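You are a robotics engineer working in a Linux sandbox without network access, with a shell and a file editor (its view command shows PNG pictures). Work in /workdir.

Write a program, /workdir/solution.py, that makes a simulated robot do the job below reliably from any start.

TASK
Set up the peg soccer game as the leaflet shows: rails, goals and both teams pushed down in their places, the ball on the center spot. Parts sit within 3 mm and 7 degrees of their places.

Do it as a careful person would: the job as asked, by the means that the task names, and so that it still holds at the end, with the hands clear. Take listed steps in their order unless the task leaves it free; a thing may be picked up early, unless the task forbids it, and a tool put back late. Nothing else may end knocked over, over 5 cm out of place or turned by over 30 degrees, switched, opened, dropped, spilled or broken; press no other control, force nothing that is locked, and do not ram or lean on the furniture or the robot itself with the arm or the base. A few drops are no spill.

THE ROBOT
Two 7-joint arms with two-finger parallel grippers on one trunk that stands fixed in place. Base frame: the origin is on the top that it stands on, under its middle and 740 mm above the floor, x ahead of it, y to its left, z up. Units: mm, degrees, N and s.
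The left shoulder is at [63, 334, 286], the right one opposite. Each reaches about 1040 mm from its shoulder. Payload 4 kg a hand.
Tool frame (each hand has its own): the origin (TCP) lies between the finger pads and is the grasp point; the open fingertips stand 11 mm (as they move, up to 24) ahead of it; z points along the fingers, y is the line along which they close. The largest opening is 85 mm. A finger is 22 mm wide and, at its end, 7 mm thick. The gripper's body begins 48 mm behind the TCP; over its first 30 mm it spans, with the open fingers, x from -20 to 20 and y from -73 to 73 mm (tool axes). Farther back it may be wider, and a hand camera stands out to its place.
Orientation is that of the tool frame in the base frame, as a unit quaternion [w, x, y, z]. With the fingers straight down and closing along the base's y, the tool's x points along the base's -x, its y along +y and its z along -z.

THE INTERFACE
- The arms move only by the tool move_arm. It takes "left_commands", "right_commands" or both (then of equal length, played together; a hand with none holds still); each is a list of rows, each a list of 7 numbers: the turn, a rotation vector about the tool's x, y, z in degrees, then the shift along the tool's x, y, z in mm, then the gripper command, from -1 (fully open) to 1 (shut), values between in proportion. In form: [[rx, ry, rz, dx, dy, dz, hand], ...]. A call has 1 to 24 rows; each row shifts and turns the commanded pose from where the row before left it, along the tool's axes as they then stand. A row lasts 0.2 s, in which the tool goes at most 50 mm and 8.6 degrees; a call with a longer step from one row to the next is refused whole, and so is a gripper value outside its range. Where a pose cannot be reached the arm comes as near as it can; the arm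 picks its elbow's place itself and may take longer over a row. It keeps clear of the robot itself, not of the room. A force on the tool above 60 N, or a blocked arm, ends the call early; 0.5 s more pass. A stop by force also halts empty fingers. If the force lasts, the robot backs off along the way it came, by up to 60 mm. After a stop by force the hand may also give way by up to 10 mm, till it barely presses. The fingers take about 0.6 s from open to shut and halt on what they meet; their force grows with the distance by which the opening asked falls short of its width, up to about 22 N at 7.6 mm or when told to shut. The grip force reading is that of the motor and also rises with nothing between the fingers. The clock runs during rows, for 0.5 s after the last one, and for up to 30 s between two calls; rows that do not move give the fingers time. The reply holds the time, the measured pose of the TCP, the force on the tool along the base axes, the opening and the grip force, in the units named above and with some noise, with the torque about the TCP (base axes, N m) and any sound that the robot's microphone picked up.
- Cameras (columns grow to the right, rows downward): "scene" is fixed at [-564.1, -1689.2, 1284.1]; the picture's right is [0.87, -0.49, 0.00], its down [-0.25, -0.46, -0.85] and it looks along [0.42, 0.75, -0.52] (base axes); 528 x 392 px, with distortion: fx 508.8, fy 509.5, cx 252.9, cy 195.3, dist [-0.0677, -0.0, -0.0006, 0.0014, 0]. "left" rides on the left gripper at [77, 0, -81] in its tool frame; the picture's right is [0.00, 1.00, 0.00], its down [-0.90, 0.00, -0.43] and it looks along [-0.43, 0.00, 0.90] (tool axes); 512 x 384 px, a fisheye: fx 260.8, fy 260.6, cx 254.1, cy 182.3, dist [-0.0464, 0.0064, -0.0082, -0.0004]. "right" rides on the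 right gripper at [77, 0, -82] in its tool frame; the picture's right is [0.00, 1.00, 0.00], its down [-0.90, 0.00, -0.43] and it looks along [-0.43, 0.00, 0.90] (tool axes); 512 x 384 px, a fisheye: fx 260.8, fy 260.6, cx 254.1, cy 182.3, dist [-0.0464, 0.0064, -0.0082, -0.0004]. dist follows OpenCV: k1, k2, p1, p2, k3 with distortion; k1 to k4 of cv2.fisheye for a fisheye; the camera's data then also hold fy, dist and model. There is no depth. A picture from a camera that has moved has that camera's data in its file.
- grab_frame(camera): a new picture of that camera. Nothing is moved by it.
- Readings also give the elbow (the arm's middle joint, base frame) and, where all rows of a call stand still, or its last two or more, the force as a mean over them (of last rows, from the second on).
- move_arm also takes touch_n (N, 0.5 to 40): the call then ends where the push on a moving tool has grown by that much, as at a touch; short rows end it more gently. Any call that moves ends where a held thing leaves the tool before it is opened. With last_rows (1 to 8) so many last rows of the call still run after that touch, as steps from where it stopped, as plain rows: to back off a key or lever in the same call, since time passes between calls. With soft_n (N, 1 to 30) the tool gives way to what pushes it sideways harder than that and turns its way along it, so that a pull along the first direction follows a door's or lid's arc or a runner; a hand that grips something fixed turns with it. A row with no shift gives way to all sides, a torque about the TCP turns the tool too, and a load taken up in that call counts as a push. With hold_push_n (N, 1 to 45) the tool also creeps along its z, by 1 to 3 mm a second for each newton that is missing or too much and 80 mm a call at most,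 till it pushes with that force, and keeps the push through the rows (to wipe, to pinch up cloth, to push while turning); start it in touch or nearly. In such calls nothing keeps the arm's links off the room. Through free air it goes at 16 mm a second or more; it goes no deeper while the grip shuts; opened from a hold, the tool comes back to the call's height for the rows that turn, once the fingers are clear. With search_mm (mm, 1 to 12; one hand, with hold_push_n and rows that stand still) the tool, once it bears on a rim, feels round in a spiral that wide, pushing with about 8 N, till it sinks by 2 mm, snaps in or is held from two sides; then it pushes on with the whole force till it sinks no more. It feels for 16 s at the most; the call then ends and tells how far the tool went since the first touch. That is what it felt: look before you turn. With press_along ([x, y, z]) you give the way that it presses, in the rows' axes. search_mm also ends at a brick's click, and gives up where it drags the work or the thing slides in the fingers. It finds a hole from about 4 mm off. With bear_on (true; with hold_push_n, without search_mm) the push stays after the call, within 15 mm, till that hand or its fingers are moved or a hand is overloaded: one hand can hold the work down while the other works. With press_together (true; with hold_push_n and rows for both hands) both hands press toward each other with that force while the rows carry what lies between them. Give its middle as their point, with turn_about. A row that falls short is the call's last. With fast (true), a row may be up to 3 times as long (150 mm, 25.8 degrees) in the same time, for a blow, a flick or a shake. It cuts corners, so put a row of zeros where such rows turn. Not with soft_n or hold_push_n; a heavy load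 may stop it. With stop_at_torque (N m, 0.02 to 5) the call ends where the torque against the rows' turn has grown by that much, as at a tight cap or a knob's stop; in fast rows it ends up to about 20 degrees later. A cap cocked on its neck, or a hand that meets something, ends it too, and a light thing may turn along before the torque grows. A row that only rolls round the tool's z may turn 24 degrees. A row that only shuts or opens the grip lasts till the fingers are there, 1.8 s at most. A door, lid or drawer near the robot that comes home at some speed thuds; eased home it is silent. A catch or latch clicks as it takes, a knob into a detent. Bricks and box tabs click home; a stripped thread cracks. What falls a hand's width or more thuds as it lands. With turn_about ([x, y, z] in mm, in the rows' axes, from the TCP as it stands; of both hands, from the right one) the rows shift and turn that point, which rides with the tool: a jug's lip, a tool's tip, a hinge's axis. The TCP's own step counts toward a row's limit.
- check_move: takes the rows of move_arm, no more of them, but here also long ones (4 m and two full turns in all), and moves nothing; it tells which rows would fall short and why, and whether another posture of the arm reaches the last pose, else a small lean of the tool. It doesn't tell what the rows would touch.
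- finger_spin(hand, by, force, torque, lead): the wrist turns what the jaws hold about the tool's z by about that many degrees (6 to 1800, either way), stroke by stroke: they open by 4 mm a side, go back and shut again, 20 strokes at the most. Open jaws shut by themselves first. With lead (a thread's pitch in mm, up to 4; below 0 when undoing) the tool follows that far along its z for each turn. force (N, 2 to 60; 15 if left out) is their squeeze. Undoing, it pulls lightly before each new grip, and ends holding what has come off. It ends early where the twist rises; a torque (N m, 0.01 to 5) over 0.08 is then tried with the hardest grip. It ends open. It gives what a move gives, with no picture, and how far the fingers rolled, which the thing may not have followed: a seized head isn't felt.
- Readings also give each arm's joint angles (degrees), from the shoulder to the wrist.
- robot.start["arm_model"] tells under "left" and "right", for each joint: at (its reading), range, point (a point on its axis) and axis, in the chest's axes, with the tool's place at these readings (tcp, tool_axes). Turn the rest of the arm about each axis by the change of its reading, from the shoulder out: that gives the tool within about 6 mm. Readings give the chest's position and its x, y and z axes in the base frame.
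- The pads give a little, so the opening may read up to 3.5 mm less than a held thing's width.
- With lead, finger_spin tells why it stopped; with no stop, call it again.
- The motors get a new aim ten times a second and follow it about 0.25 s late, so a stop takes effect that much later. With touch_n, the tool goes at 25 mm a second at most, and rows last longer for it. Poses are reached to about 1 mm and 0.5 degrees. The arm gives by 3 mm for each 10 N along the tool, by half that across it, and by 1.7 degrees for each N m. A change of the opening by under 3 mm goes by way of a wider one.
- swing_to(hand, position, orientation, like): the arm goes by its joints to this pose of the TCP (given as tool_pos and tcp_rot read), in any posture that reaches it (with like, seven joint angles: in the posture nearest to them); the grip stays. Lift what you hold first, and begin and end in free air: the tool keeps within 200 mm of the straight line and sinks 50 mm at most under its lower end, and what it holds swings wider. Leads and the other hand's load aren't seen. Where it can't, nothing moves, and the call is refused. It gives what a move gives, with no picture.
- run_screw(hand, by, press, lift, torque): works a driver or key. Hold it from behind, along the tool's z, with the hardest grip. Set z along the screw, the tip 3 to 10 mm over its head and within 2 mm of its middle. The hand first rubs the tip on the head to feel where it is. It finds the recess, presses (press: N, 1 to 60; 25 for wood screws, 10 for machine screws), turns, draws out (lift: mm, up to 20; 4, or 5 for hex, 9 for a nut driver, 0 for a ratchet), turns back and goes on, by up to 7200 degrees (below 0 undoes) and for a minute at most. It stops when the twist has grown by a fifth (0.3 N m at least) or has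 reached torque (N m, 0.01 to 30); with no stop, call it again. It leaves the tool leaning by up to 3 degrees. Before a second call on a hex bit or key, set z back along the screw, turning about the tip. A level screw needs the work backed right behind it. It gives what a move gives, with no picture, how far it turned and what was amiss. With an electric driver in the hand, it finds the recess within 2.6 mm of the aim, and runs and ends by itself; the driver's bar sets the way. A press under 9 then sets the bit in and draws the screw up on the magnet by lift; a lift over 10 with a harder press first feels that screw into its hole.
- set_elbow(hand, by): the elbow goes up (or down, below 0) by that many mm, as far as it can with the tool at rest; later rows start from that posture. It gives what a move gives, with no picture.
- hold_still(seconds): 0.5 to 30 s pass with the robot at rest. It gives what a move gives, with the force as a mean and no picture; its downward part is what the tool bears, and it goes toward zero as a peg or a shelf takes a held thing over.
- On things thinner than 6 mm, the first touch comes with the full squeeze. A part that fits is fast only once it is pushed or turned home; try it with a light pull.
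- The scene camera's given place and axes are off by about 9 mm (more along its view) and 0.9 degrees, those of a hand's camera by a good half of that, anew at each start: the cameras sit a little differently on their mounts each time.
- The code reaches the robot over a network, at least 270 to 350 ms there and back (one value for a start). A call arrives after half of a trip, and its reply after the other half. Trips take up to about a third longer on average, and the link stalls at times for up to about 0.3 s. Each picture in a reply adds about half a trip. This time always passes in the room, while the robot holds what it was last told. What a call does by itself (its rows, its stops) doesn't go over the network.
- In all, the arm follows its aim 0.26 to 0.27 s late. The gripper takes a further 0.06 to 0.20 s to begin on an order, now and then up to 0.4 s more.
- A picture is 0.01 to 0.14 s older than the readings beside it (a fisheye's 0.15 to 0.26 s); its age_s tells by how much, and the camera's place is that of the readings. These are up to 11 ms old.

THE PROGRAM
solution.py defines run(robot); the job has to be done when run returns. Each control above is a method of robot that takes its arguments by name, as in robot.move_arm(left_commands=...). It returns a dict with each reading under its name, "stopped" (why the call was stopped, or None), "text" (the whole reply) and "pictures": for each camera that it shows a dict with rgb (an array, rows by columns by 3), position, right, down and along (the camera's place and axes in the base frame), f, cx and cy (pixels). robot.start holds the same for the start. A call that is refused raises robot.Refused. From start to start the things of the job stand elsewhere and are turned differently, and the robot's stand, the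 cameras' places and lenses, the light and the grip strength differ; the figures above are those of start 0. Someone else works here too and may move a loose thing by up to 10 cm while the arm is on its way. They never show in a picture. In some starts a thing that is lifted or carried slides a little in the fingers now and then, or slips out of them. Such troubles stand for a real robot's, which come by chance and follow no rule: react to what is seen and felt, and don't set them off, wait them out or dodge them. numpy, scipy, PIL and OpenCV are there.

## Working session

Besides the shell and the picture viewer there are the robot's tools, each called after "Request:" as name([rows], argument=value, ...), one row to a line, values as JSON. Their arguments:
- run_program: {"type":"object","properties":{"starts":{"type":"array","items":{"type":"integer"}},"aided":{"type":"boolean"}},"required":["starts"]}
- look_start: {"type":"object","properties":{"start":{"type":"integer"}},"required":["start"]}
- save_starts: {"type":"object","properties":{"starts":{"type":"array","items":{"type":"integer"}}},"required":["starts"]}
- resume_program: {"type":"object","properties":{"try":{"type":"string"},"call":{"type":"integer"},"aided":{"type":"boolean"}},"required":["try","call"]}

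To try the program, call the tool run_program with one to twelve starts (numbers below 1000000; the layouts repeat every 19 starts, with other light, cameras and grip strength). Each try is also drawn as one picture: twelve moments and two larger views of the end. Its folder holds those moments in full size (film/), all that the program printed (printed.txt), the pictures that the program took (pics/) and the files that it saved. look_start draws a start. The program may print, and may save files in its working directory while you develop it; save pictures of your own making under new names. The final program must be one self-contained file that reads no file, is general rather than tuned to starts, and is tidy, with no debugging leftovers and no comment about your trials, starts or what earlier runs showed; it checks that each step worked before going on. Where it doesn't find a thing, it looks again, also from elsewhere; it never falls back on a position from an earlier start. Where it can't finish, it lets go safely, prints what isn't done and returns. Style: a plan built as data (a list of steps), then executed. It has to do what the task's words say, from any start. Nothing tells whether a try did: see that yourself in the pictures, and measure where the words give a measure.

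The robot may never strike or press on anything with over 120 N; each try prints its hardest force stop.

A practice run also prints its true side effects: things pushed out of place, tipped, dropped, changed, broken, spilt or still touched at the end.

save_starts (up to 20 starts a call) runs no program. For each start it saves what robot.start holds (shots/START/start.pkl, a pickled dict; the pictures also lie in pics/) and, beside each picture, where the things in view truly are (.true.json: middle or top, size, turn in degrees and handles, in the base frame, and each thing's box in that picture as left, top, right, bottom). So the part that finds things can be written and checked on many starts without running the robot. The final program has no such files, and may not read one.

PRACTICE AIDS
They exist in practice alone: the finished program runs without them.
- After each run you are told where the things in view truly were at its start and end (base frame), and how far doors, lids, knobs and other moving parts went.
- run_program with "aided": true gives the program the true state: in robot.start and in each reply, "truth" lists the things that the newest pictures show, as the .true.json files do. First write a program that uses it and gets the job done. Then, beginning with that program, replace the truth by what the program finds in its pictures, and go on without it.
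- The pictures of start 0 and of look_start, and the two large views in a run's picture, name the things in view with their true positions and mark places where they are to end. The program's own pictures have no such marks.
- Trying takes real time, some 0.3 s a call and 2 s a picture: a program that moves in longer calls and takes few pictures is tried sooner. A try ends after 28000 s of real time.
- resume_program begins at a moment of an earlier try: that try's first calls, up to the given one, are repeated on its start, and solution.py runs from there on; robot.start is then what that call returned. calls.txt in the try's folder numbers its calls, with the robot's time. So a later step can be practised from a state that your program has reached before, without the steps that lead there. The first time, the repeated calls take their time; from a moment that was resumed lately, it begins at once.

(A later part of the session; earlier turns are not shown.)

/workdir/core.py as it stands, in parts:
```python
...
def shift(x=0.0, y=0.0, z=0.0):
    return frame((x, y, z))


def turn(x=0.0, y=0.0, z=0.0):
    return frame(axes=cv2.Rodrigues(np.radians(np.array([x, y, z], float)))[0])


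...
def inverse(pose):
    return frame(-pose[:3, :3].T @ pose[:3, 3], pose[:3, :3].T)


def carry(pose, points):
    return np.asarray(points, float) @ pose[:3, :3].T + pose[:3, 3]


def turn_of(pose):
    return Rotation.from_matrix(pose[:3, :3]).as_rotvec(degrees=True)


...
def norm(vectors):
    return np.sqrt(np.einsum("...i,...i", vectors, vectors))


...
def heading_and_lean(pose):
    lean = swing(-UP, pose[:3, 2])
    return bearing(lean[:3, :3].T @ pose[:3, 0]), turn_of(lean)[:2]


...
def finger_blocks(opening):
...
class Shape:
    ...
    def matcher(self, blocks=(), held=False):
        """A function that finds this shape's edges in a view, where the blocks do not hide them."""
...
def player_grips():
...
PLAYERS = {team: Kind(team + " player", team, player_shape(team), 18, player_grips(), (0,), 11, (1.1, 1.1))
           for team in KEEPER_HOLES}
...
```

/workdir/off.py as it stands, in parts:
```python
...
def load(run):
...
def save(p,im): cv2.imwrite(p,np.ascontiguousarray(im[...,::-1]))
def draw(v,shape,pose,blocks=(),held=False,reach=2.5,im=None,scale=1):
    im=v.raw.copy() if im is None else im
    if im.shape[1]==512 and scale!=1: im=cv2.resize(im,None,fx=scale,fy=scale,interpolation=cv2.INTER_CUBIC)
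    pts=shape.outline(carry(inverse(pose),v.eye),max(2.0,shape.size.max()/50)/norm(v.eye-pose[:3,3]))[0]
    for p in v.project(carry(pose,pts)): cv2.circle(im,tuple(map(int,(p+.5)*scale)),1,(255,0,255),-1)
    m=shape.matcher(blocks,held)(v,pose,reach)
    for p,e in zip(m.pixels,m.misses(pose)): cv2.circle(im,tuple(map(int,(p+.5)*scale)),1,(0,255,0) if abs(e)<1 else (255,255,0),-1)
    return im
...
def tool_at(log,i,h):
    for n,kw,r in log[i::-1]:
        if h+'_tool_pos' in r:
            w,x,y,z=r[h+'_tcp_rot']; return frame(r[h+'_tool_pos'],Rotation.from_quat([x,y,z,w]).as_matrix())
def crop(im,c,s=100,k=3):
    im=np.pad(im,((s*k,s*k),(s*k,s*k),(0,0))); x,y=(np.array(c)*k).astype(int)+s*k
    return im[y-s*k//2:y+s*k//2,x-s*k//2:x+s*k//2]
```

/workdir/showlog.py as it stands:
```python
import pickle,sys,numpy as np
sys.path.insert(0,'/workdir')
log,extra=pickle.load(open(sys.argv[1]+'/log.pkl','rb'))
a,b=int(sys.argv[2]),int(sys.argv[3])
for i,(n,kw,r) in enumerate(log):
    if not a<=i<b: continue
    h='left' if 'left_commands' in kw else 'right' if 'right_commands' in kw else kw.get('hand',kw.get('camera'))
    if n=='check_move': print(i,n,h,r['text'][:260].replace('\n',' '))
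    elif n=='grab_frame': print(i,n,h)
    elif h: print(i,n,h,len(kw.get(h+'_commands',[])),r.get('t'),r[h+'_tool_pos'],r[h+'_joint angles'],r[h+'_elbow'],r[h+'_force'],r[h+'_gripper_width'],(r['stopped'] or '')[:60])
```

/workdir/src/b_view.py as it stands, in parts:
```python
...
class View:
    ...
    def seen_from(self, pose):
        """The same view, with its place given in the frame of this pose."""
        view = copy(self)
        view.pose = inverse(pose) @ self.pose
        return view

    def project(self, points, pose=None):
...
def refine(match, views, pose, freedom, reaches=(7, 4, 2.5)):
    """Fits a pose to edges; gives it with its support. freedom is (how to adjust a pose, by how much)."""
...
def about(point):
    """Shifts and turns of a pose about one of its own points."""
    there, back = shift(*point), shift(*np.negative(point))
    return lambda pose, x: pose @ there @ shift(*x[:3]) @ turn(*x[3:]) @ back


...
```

View /workdir/v/m.png

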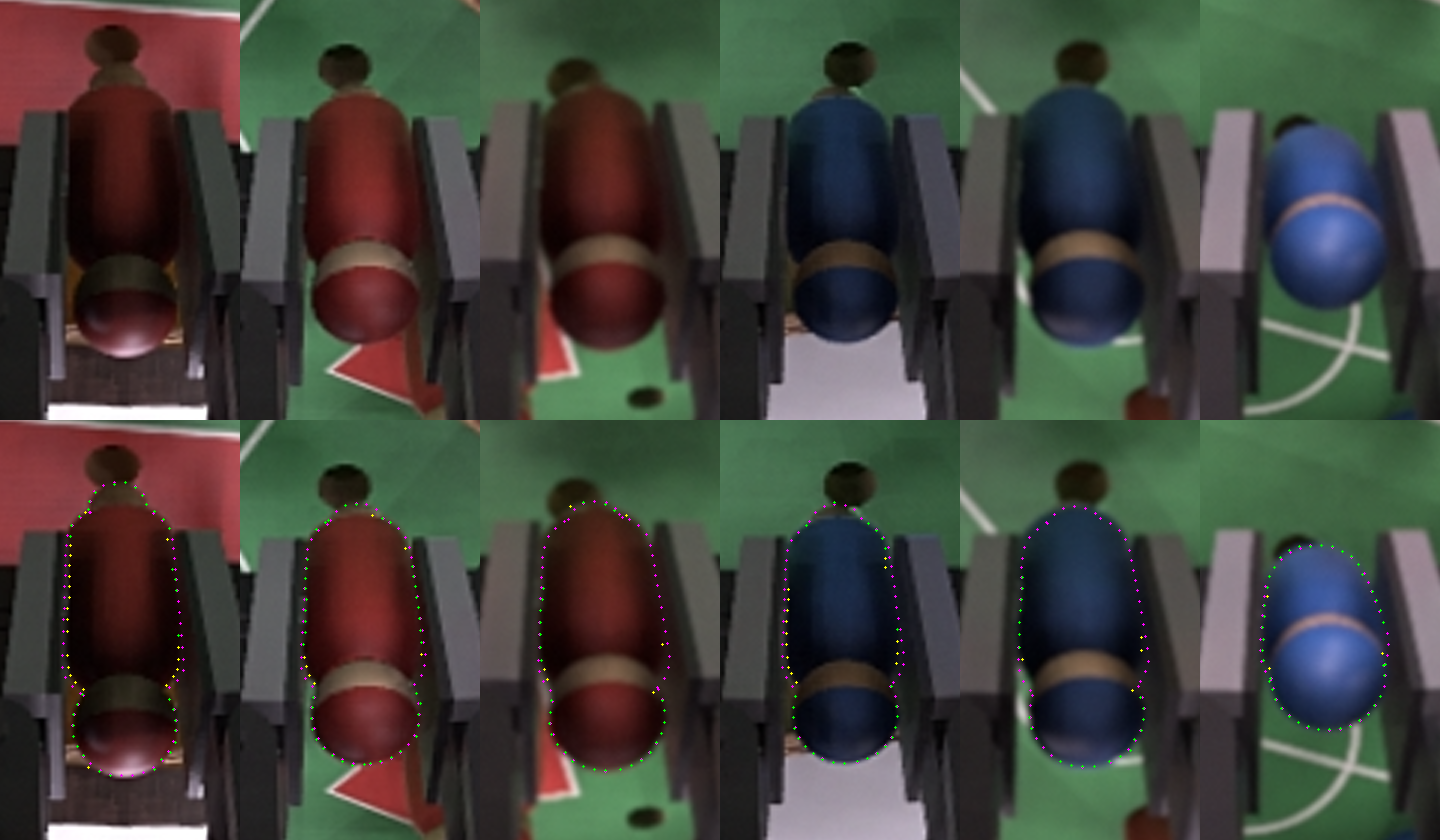

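```bash
cd /workdir && cat > t3.py <<'E'
from off import *
views,extra,log=load('runs/013_start0')
ims=[]
for a,b,h,team in ((289,297,'right','red'),(448,456,'left','blue'),(512,520,'left','blue')):
    vs=[v for v in views if a<v.index<=b]; print([(v.index,v.hand) for v in vs])
    g=[g for c,g in player_grips() if c==0][0]
    sv=[v.seen_from(tool_at(log,v.index,h)) for v in vs]
    sh=PLAYERS[team].shape; fingers=finger_blocks(19)
    ms={True:sh.matcher(held=True),False:sh.matcher(fingers)}
    f=refine(lambda v,p,r: ms[v.hand==h](v,p,r),sv,g,(about((0,0,25)),(6,.3,6,.3,10,.3))); print(f.share,(inverse(g)@f.pose)[:3,3],turn_of(inverse(g)@f.pose))
    for v in sv[1:]:
        im=draw(v,sh,f.pose,fingers,scale=4); raw=cv2.resize(v.raw,None,fx=4,fy=4,interpolation=cv2.INTER_CUBIC)
        c=v.project(carry(f.pose,(0,0,25)))
        ims.append(np.vstack([crop(raw,c,100,4)[:,70:-70],crop(im,c,100,4)[:,70:-70]]))
save('v/m.png',np.hstack(ims))
E
python3 t3.py
```

```text
[(292, 'right'), (295, 'left'), (297, 'left')]
0.5 [ 0.29 -0.24  1.5 ] [-0.09  1.03 -0.  ]
[(451, 'left'), (454, 'right'), (456, 'right')]
0.37272727272727274 [-1.24 -0.05 -2.96] [ 0.15 -0.21 -0.01]
[(515, 'left'), (518, 'right'), (520, 'right')]
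0.3728813559322034 [-0.88 -0.34 -0.48] [-0.24  1.49 -0.  ]
```

View /workdir/v/m.png

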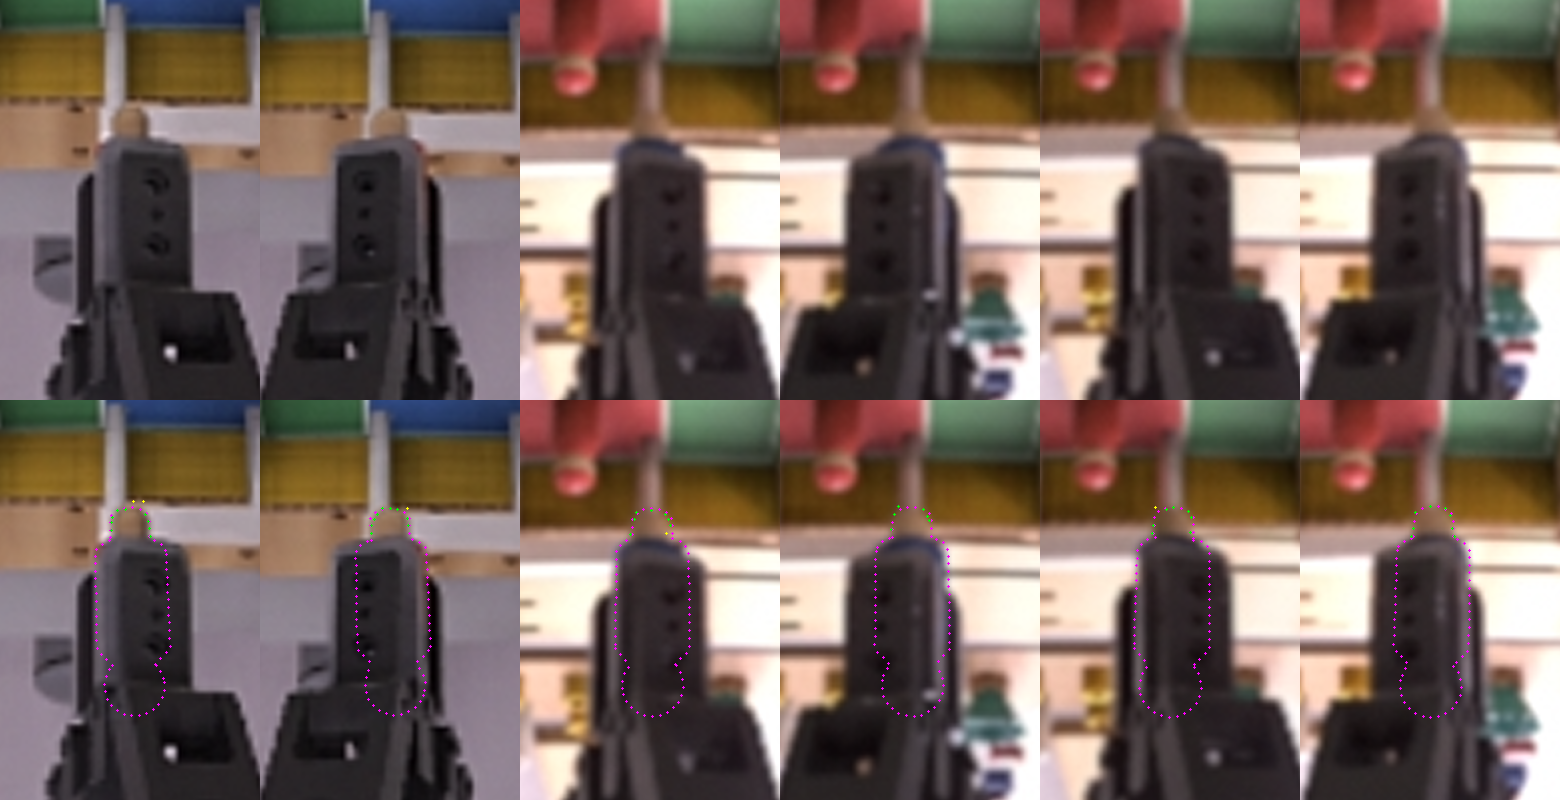

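```bash
cd /workdir && cat > inhand.py <<'E'
import sys
from off import *
def main(run,verbose=False):
    log,extra=pickle.load(open(run+'/log.pkl','rb')); last={}
    for i,(n,kw,r) in enumerate(log):
        for h in ('left','right'):
            if h+'_tool_pos' in r: last[h]=r
        if n!='grab_frame': continue
        for h in last:
            w=last[h][h+'_gripper_width']
            if w>37: continue
            T=tool_at(log,i,h)
            for t in r.get('truth') or []:
                c=carry(inverse(T),t['centre'])
                if norm(c)<62 and abs(c[1])<4 and 'pitch' not in t['name'] and 'stand' not in t['name']:
                    print(i,h,w,t['name'],c.round(1),'tilt',t['tilt'],'lean',norm(heading_and_lean(T)[1]).round(0),'z',T[2,3].round())
if __name__=='__main__': main(sys.argv[1])
E
python3 inhand.py runs/013_start13 | awk '{print}' | cut -c1-120; python3 showlog.py runs/013_start13 463 476 | cut -c1-250
```

```text
79 left 6.2 long rail [ 0.8  0.1 24.9] tilt 0 lean 0.0 z 165.0
82 left 6.2 long rail [ 0.8  0.1 24.8] tilt 0 lean 0.0 z 165.0
84 left 6.2 long rail [ 0.6 -0.  24.8] tilt 0 lean 0.0 z 165.0
89 left 6.2 long rail [ 0.6 -0.5 24.6] tilt 0 lean 0.0 z 77.0
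108 left 6.4 long rail [-0.8  0.5 24.4] tilt 0 lean 0.0 z 164.0
112 left 6.4 long rail [-0.9  0.5 24.4] tilt 0 lean 0.0 z 164.0
114 left 6.4 long rail [-0.2  0.7 24.3] tilt 0 lean 0.0 z 164.0
119 left 6.4 long rail [-0.4  0.2 23.7] tilt 0 lean 0.0 z 76.0
138 left 6.7 end rail [-1.3  0.  24.7] tilt 0 lean 0.0 z 166.0
141 left 6.7 end rail [-1.3  0.1 24.7] tilt 0 lean 0.0 z 166.0
143 left 6.7 end rail [-0.7  0.3 26.4] tilt 0 lean 0.0 z 165.0
148 left 6.7 end rail [-0.5 -0.3 26.3] tilt 1 lean 1.0 z 103.0
168 left 6.3 end rail [-0.4  0.2 24. ] tilt 0 lean 0.0 z 165.0
171 left 6.3 end rail [-0.5  0.2 23.9] tilt 0 lean 0.0 z 165.0
173 left 6.3 end rail [-0.7  0.4 24. ] tilt 0 lean 0.0 z 165.0
178 left 6.3 end rail [-0.5 -0.7 24.1] tilt 0 lean 1.0 z 103.0
198 left 10.0 white goal [-1.1  0.4 42.7] tilt 0 lean 0.0 z 109.0
217 left 10.0 white goal [-1.  -0.1 42.9] tilt 0 lean 0.0 z 109.0
231 left 34.6 red peg player [-0.4 -0.6 14.8] tilt 0 lean 10.0 z 42.0
238 left 18.3 red peg player [-0.1  0.  14.2] tilt 0 lean 10.0 z 71.0
238 left 18.3 white goal [25.9 -0.9 34.1] tilt 0 lean 10.0 z 71.0
252 left 34.4 red peg player [ 0.4 -0.6 14. ] tilt 0 lean 10.0 z 41.0
259 left 17.8 red peg player [ 0.2 -0.1 14.8] tilt 0 lean 10.0 z 71.0
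276 right 34.4 red peg player [ 1.6 -2.1 19.6] tilt 0 lean 0.0 z 47.0
283 right 17.6 red peg player [ 1.3  0.4 19.6] tilt 0 lean 0.0 z 77.0
286 right 17.6 red peg player [ 1.3  0.4 19.2] tilt 0 lean 0.0 z 165.0
289 right 17.6 red peg player [ 1.3  0.4 19.3] tilt 0 lean 0.0 z 165.0
291 right 17.6 red peg player [ 1.3  0.5 19.7] tilt 0 lean 0.0 z 166.0
296 right 17.6 red peg player [ 0.8 -0.2 19.2] tilt 2 lean 2.0 z 76.0
310 right 34.5 red peg player [ 0.8  0.  15.3] tilt 0 lean 10.0 z 42.0
317 right 17.6 red peg player [ 1.  -0.1 15.3] tilt 0 lean 10.0 z 70.0
331 right 34.4 blue peg player [ 0.7 -0.6 14.6] tilt 0 lean 10.0 z 42.0
339 right 17.6 blue peg player [ 1.5  0.  15.1] tilt 0 lean 10.0 z 53.0
352 right 34.6 blue peg player [ 0.6 -0.1 16.1] tilt 0 lean 10.0 z 43.0
359 right 17.9 white goal [-27.    1.8  36.7] tilt 0 lean 10.0 z 73.0
359 right 17.9 blue peg player [ 0.7 -0.2 15.5] tilt 0 lean 10.0 z 73.0
362 right 17.9 blue peg player [ 0.3  0.  15.2] tilt 10 lean 0.0 z 165.0
365 right 17.9 blue peg player [ 0.3  0.  15.3] tilt 10 lean 0.0 z 165.0
367 right 17.9 blue peg player [ 0.  -0.4 15. ] tilt 10 lean 0.0 z 165.0
372 right 17.9 white goal [-26.7   2.   35.9] tilt 0 lean 8.0 z 74.0
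372 right 17.9 blue peg player [ 0.5 -0.2 14.8] tilt 2 lean 8.0 z 74.0
389 left 34.3 blue peg player [ 0.7  1.2 14.8] tilt 0 lean 0.0 z 42.0
396 left 17.9 blue peg player [ 0.4 -0.2 14.8] tilt 0 lean 0.0 z 73.0
399 left 17.9 blue peg player [ 0.6  0.2 14.6] tilt 0 lean 0.0 z 166.0
402 left 17.9 blue peg player [ 0.6  0.2 14.5] tilt 0 lean 0.0 z 166.0
404 left 17.9 blue peg player [ 0.6  0.3 15. ] tilt 0 lean 0.0 z 165.0
409 left 17.9 blue peg player [ 1.3  0.2 14.8] tilt 1 lean 1.0 z 75.0
423 right 34.5 blue peg player [ 0.9 -0.  61.2] tilt 0 lean 0.0 z 88.0
426 right 34.5 blue peg player [ 0.4 -0.7 12.6] tilt 0 lean 0.0 z 40.0
433 right 17.4 blue peg player [ 0.4  0.  12.7] tilt 0 lean 0.0 z 70.0
436 right 17.4 blue peg player [ 0.6  0.2 12.4] tilt 0 lean 0.0 z 165.0
440 right 17.4 blue peg player [ 0.4  0.1 12.4] tilt 0 lean 0.0 z 165.0
442 right 17.4 blue peg player [-0.4  0.3 12.7] tilt 0 lean 0.0 z 166.0
447 right 17.4 blue peg player [-0.2  0.3 12.8] tilt 0 lean 0.0 z 70.0
458 right 34.6 blue peg player [-0.1  1.1 61.5] tilt 0 lean 0.0 z 88.0
461 right 34.6 blue peg player [ 0.5  1.  13.8] tilt 0 lean 0.0 z 41.0
463 move_arm right 2 927.2 [595.1, -354.6, 40.9] [-29.4, 59.7, -51.3, 85.5, 51.0, 60.1, -81.0] [370.9, -514.8, 504.9] [1.0, 0.2, -1.4] 17.8 
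464 move_arm right 4 928.9 [595.7, -354.5, 54.5] [-29.6, 58.5, -51.9, 84.9, 49.8, 61.4, -80.2] [367.7, -510.0, 508.7] [-0.7, -0.7, 0.4] 17.8 
465 move_arm right 6 930.9 [595.2, -355.0, 102.4] [-30.6, 54.8, -54.7, 82.9, 46.7, 66.5, -78.0] [348.0, -511.0, 530.0] [0.1, -0.6, -0.4] 17.8 
466 check_move right every row is in reach
467 move_arm right 20 936.6 [364.7, 34.8, 70.5] [14.3, 59.6, -66.3, 97.5, 60.1, 65.9, -62.6] [410.6, -247.9, 503.7] [0.1, 0.2, -0.3] 0.3 stopped in row 20 (right hand): the held thing left the tool
468 check_move right every row is in reach
469 move_arm right 10 939.9 [380.9, 44.7, 253.5] [13.8, 47.1, -74.2, 78.4, 44.6, 86.9, -54.6] [358.3, -266.8, 575.6] [0.3, -0.7, 1.0] 0.3 
470 grab_frame right
471 check_move right every row is in reach
472 move_arm right 18 945.3 [351.9, 50.0, 254.0] [14.0, 58.5, -95.2, 81.9, 59.2, 98.4, 30.7] [408.5, -254.8, 511.3] [-0.3, -0.4, -0.1] 0.3 
473 grab_frame right
474 check_move right every row is in reach
475 move_arm right 8 949.5 [364.2, -3.0, 187.7] [4.9, 61.9, -93.3, 95.4, 61.9, 90.5, 19.2] [428.2, -309.6, 489.6] [-0.5, -0.4, 0.3] 0.3 
```

View /workdir/runs/013_start13/film.png

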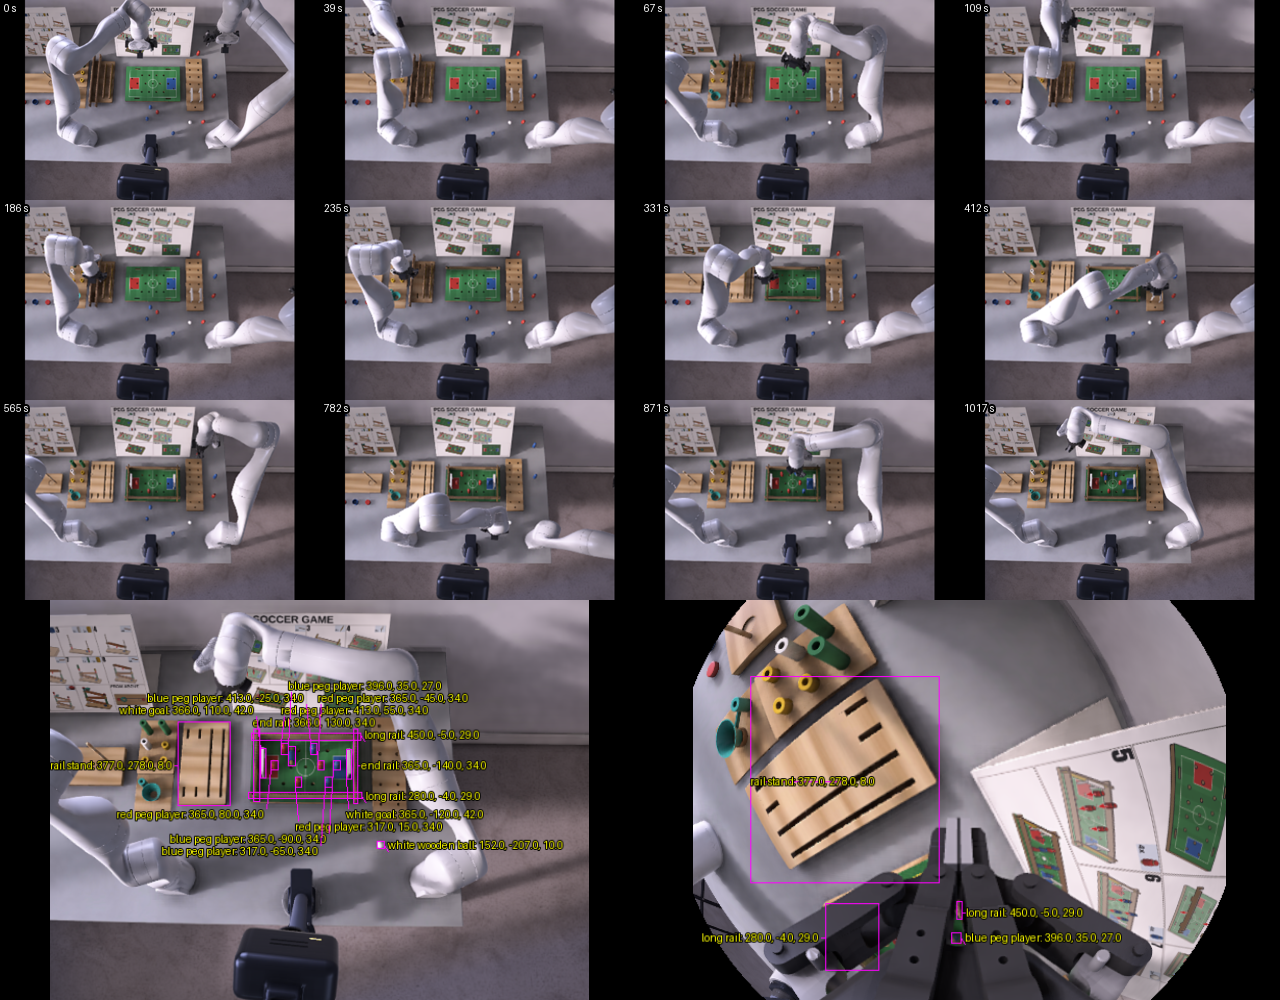

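```bash
cd /workdir && python3 showlog.py runs/013_start0 186 195 | cut -c1-250; python3 - <<'E'
import pickle
log,_=pickle.load(open('/workdir/runs/013_start0/log.pkl','rb'))
print(log[192][2]['text']); print(log[191][2]['text'])
log,_=pickle.load(open('/workdir/runs/013_start13/log.pkl','rb'))
print(log[467][2]['text'])
E
grep -hE "trouble|no way|shown|own view|touch" runs/013_start10/trace.txt | cut -c1-120
```

```text
186 move_arm right 5 403.9 [363.8, -139.0, 114.9] [41.2, 23.3, 12.3, 119.2, -8.0, 38.4, -23.4] [189.9, -221.7, 668.7] [0.3, -0.1, -0.3] 15.9 
187 grab_frame right
188 check_move right every row is in reach
189 move_arm right 19 410.0 [257.3, -642.9, 335.5] [-14.0, 10.5, 53.2, 93.5, -8.2, 80.3, -21.9] [139.9, -358.4, 698.8] [0.1, 0.1, 0.3] 15.9 
190 check_move left every row is in reach
191 move_arm left 22 416.8 [535.7, 195.3, 282.1] [41.9, 30.6, 44.6, 77.3, -21.1, 80.8, -55.8] [228.3, 190.6, 644.7] [-0.3, -0.4, 0.8] 85.3 
192 move_arm left 21 421.8 [278.4, -218.4, 130.8] [80.7, 48.1, 26.0, 69.2, -21.1, 67.3, -54.0] [116.8, 20.8, 566.2] [-0.5, 0.4, 0.0] 85.3 
193 check_move left every row is in reach
194 move_arm left 6 424.6 [290.7, -210.9, 130.4] [79.7, 47.7, 26.2, 70.4, -20.9, 66.3, -53.0] [121.9, 21.2, 567.4] [-0.8, -0.2, -0.1] 85.3 
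t: 421.8
left_tool_pos: [278.4, -218.4, 130.8]
left_tcp_rot: [0.0, 1.0, -0.002, -0.003]
left_force: [-0.5, 0.4, 0.0]
left_mean force: [-0.19, 0.0, -0.67]
left_ft_torque: [-0.01, 0.01, -0.01]
left_gripper_width: 85.3
left_finger_force: 0.0
left_joint angles: [80.7, 48.1, 26.0, 69.2, -21.1, 67.3, -54.0]
left_elbow: [116.8, 20.8, 566.2]
right_tool_pos: [257.9, -642.5, 335.2]
right_tcp_rot: [0.003, 0.708, -0.707, -0.001]
right_force: [0.8, -0.5, 0.0]
right_mean force: [-0.14, 0.0, 0.09]
right_ft_torque: [-0.03, 0.03, 0.0]
right_gripper_width: 15.9
right_finger_force: 0.0
right_joint angles: [-13.9, 10.5, 53.2, 93.5, -8.2, 80.3, -22.0]
right_elbow: [139.9, -358.4, 698.8]
left joints allow a turn about the tool's z of: [270.0, -140.0]
chest position: [-0.1, 0.0, 285.9]
chest axes: [[1.0, 0.0, 0.0], [0.0, 1.0, 0.0], [0.0, 0.0, 1.0]]
t: 416.8
left_tool_pos: [535.7, 195.3, 282.1]
left_tcp_rot: [-0.002, 0.875, 0.483, -0.001]
left_force: [-0.3, -0.4, 0.8]
left_ft_torque: [0.01, 0.03, -0.01]
left_gripper_width: 85.3
left_finger_force: 0.0
left_joint angles: [41.9, 30.6, 44.6, 77.3, -21.1, 80.8, -55.8]
left_elbow: [228.3, 190.6, 644.7]
right_tool_pos: [257.8, -642.5, 335.4]
right_tcp_rot: [0.003, 0.708, -0.707, -0.001]
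right_force: [-0.2, -0.6, 1.0]
right_ft_torque: [0.02, -0.01, 0.04]
right_gripper_width: 15.9
right_finger_force: 0.0
right_joint angles: [-13.9, 10.4, 53.2, 93.5, -8.2, 80.3, -22.0]
right_elbow: [139.9, -358.4, 698.8]
left joints allow a turn about the tool's z of: [300.0, -150.0]
chest position: [-0.1, 0.0, 285.9]
chest axes: [[1.0, 0.0, 0.0], [0.0, 1.0, 0.0], [0.0, 0.0, 1.0]]
t: 936.6
left_tool_pos: [258.2, 643.2, 334.5]
left_tcp_rot: [0.001, 0.334, 0.943, 0.001]
left_force: [0.4, -1.2, -0.7]
left_mean force: [-0.25, 0.02, 0.38]
left_ft_torque: [-0.02, 0.01, 0.0]
left_gripper_width: 28.6
left_finger_force: 0.1
left_joint angles: [-17.7, 9.8, 48.5, 93.6, -7.6, 79.8, -74.0]
left_elbow: [131.7, 359.2, 701.2]
right_tool_pos: [364.7, 34.8, 70.5]
right_tcp_rot: [0.001, 0.951, 0.31, 0.001]
right_force: [0.1, 0.2, -0.3]
right_mean force: [0.06, 0.24, -0.73]
right_ft_torque: [0.02, 0.03, 0.02]
right_gripper_width: 0.3
right_finger_force: 26.7
right_joint angles: [14.3, 59.6, -66.3, 97.5, 60.1, 65.9, -62.6]
right_elbow: [410.6, -247.9, 503.7]
right joints allow a turn about the tool's z of: [210.0, -250.0]
chest position: [-0.0, 0.0, 285.8]
chest axes: [[1.0, 0.0, 0.0], [0.0, 1.0, 0.0], [0.0, 0.0, 1.0]]
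stopped in row 20 (right hand): the held thing left the tool; the commanded pose is now the measured one
[83 t211 c65] shown 0.86 305 [0.09 0.14 0.04] [-0.13  0.34  0.2 ]
[88 t222 c66] own view 0.80 45 0.53 [-0.09 -0.1   0.12]
[90 t228 c66] touch 0.40 [-0.03 -0.17] -0.12 [ 1.   -0.01  1.3 ] [-0.01  0.1   0.01]
[112 t266 c68] shown 0.90 319 [-0.59  0.38  0.62] [ 0.14 -0.1   0.63]
[117 t278 c68] own view 0.77 41 1.41 [-0.22 -0.03  0.21]
[119 t284 c68] touch 0.89 [-0.13  0.45] -0.00 [-1.6  -0.59 -1.4 ] [0.02 0.04 0.04]
[142 t323 c74] shown 0.67 328 [-1.03 -0.14 -0.66] [-0.56  0.95  0.5 ]
[147 t335 c74] own view 0.79 120 1.74 [-0.44 -0.03  0.32]
[150 t345 c74] touch 0.26 [-0.6   0.33] 0.06 [0.5 0.3 1. ] [ 0.05 -0.03  0.05]
[173 t384 c80] shown 0.69 339 [ 0.02 -0.33 -1.97] [-0.56  0.24  0.5 ]
[179 t403 c81] own view 0.79 122 2.09 [-0.42  0.23  0.56]
[182 t413 c81] touch -1.51 [0.06 0.03] -0.19 [-0.1  0.4  0.2] [0.01 0.06 0.  ]
[202 t456 c84] own view 0.86 107 0.78 [ 0.49 -0.23 -0.38]
[204 t462 c84] touch -0.00 [-0.95  0.23] -0.07 [ 0.2 -0.3  0.3] [-0.   -0.02 -0.04]
[221 t490 c85] own view 0.85 106 0.56 [ 0.32  0.18 -0.26]
[223 t496 c85] touch -0.20 [-0.32  0.61] -0.16 [-0.2 -0.6  0.2] [-0.08  0.02 -0.03]
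[242 t528 c88] own view 0.64 38 0.30 [-0.08 -0.07 -0.21]
[244 t533 c88] touch -0.40 [0.32 0.63] 0.26 [-0.54 -0.66  0.3 ] [-0.01 -0.01  0.  ]
[263 t562 c90] own view 0.78 49 0.58 [ 0.55 -0.12 -0.08]
[265 t568 c90] touch -0.10 [ 0.4  -0.31] -0.16 [-0.87 -0.85 -0.4 ] [-0.01 -0.01  0.  ]
[284 t599 c92] own view 0.76 48 0.95 [ 0.86 -0.04 -0.33]
[286 t605 c92] touch -0.10 [-0.55  0.37] -0.21 [-1.34 -1.06  0.3 ] [-0.01  0.04  0.01]
[308 t648 c96] own view 0.70 43 0.90 [ 0.82  0.17 -0.28]
[310 t653 c97] touch 8.70 [ 0.07 -0.86] -0.03 [-0.28  0.64 -0.1 ] [-0.03 -0.01 -0.03]
[329 t686 c100] own view 0.51 30 0.58 [ 0.39 -0.08 -0.37]
[331 t692 c100] touch -0.10 [-0.   -0.29] 0.02 [ 0.05 -0.51  0.8 ] [ 0.04 -0.03 -0.02]
[350 t725 c104] own view 0.40 25 0.58 [ 0.55  0.01 -0.15]
[359 t740 c107] shown 0.50 61 [ 1.67  0.21 -0.5 ] [ 0.01 -1.71 -0.  ]
[364 t752 c108] own view 0.64 39 0.30 [-0.01 -0.06 -0.16]
[366 t758 c108] touch 2.49 [0.47 0.08] 0.26 [ 1.98  0.31 -1.  ] [-0.04 -0.11 -0.  ]
[385 t790 c111] own view 0.40 25 0.46 [ 0.07  0.1  -0.42]
[394 t806 c115] shown 0.52 55 [0.52 0.25 0.91] [-0.   -2.86 -0.  ]
[399 t818 c116] own view 0.58 35 0.25 [ 0.1   0.09 -0.11]
[401 t823 c116] touch 8.76 [0.15 0.05] 0.33 [ 0.98 -1.14 -1.3 ] [-0.05 -0.08  0.02]
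[421 t861 c120] own view 0.78 52 0.70 [ 0.62  0.17 -0.25]
[423 t867 c120] touch -0.11 [ 0.53 -0.23] -0.15 [-2.56 -1.33 -0.  ] [-0.04  0.06 -0.01]
```

```bash
cd /workdir && cat > t4.py <<'E'
from off import *
import sys
for run in ('runs/013_start0','runs/013_start3','runs/013_start10','runs/013_start13'):
  log,_=pickle.load(open(run+'/log.pkl','rb'))
  for i,(n,kw,r) in enumerate(log):
    if n!='move_arm' or r['stopped']: continue
    h='left' if 'left_commands' in kw else 'right'
    p=tool_at(log,i-1,h)
    for row in kw[h+'_commands']: p=p@shift(*row[3:6])@turn(*row[:3])
    q=tool_at(log,i,h); e=q[:3,3]-p[:3,3]
    if norm(e)>5: print(run[-7:],i,h,len(kw[h+'_commands']),'err',e,turn_of(inverse(p)@q),'last row',np.round(kw[h+'_commands'][-1][:6],0),'len',norm(q[:3,3]-tool_at(log,i-1,h)[:3,3]).round(), 'rot0',turn_of(inverse(tool_at(log,i-1,h))@q).round())
E
python3 t4.py | cut -c1-200 | head -50
```

```text
_start0 24 right 24 err [-3.88  3.21 -1.37] [-0.39 -0.2  -0.28] last row [ -0.  -0.  -8.   8. -16.   1.] len 372.0 rot0 [  -0.    1. -176.]
_start0 51 right 14 err [ 5.98  2.38 -2.13] [-0.09  0.44 -0.13] last row [ 0.  0. -0.  0. -0.  0.] len 418.0 rot0 [-0.  0. 81.]
_start0 54 left 22 err [-2.72  4.84 -2.53] [-0.03  0.15 -0.07] last row [0. 0. 0. 0. 0. 0.] len 571.0 rot0 [-0.  0. 61.]
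_start0 57 left 13 err [ 1.72 -4.35  1.79] [ 0.12 -0.02  0.11] last row [0. 0. 0. 0. 0. 0.] len 190.0 rot0 [ -8. -14. -60.]
_start0 63 right 20 err [-4.22 -5.04 -4.15] [ 0.1  -0.08  0.16] last row [0. 0. 0. 0. 0. 0.] len 463.0 rot0 [  0.  -0. -58.]
_start0 79 left 24 err [ 5.76 -2.01  2.18] [-0.23 -0.04  0.14] last row [0. 0. 0. 0. 0. 0.] len 525.0 rot0 [ 17. -32.  56.]
_start0 84 left 21 err [-7.13 -0.21 -2.56] [0.11 0.25 0.15] last row [ 0. -0.  0.  0. -0.  0.] len 523.0 rot0 [-17.  32. -56.]
_start0 114 left 21 err [ 0.57 -2.73 -4.21] [ 0.21 -0.05  0.11] last row [ 0. -0.  0.  0. -0. -0.] len 520.0 rot0 [-17.  32. -56.]
_start0 192 left 21 err [-1.85 -2.99  3.8 ] [-0.15 -0.14 -0.25] last row [0. 0. 0. 0. 0. 0.] len 510.0 rot0 [-0. -0. 58.]
_start0 275 left 14 err [-0.64 -1.78  4.86] [ 0.1  -0.14  0.25] last row [ 0.  0.  0. -0. -0.  0.] len 421.0 rot0 [ -0.  -0. -69.]
_start0 294 left 23 err [ 3.16  2.68 -4.12] [ 0.01  0.24 -0.14] last row [0. 0. 0. 0. 0. 0.] len 530.0 rot0 [ -52.  -29. -113.]
_start0 433 right 24 err [-5.04 -1.98 -3.48] [0.23 0.1  0.53] last row [ 0.  0. -0.  0. -0.  0.] len 613.0 rot0 [  9.   7. 103.]
_start0 587 left 13 err [-0.8  -4.83 -2.09] [-0.1  -0.07 -0.16] last row [0. 0. 0. 0. 0. 0.] len 214.0 rot0 [  1. -20.   5.]
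_start3 61 left 18 err [-3.71 -4.29 -1.26] [ 0.16  0.2  -0.04] last row [ 0. -0. -0. -0. -0. -0.] len 430.0 rot0 [ -6.   5. -38.]
_start3 116 right 22 err [-5.4  -0.67 -1.46] [-0.43 -0.07  0.15] last row [ 0.  0. -0.  0. -0.  0.] len 512.0 rot0 [17. 32. 56.]
_start3 233 left 8 err [ 0.36  4.75 -1.87] [ 0.43 -0.19 -0.11] last row [0. 0. 0. 0. 0. 0.] len 102.0 rot0 [ 1. -0.  0.]
start10 192 left 21 err [ 4.98 -2.41  3.43] [-0.11  0.07 -0.19] last row [0. 0. 0. 0. 0. 0.] len 505.0 rot0 [-0. -0. 58.]
start10 361 left 23 err [-0.71  0.3  -4.96] [ 0.21 -0.16  0.04] last row [ 0. -0.  0.  0. -0.  0.] len 530.0 rot0 [-22.  46. -48.]
```

```bash
cd /workdir && ls -la --time-style=full-iso runs/013_start0 runs/013_start13 runs/012_start13| cut -c30- ; ls -la --time-style=full-iso core.py; du -sh runs; df -h /workdir | tail -1
```

```text
 4096 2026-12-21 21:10:24.682234200 +0000 .
 4096 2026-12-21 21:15:34.126244865 +0000 ..
 4313 1970-01-01 00:00:00.000000000 +0000 calls.txt
 4096 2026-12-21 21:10:24.582234197 +0000 film
70195 1970-01-01 00:00:00.000000000 +0000 film.png
42646 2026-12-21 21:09:58.562233300 +0000 log.pkl
 4096 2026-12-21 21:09:56.489263737 +0000 pics
  370 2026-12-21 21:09:58.510233298 +0000 printed.txt
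82341 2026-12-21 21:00:20.569257133 +0000 solution.py
 4300 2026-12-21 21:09:58.510233298 +0000 trace.txt



 4096 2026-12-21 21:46:54.862309683 +0000 .
 4096 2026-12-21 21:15:34.126244865 +0000 ..
13520 1970-01-01 00:00:00.000000000 +0000 calls.txt
 4096 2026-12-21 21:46:54.602309674 +0000 film
10861 1970-01-01 00:00:00.000000000 +0000 film.png
14225 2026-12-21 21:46:10.606308158 +0000 log.pkl
12288 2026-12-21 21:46:10.258802818 +0000 pics
  734 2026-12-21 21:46:10.406308151 +0000 printed.txt
82743 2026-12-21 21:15:34.060462161 +0000 solution.py
17207 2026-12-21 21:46:10.406308151 +0000 trace.txt



 4096 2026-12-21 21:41:55.910299380 +0000 .
 4096 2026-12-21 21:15:34.126244865 +0000 ..
11102 1970-01-01 00:00:00.000000000 +0000 calls.txt
 4096 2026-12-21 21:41:55.642299371 +0000 film
54685 1970-01-01 00:00:00.000000000 +0000 film.png
34260 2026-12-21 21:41:14.918297967 +0000 log.pkl
12288 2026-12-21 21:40:28.297448524 +0000 pics
  115 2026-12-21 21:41:14.746297961 +0000 printed.txt
82743 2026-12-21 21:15:33.895134214 +0000 solution.py
12470 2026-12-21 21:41:14.746297961 +0000 trace.txt
-rw-r--r-- 1 agent agent 82482 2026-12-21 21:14:26.522242535 +0000 core.py
824M	runs
/dev/vda        252G  2.3G   79G   3% /
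```

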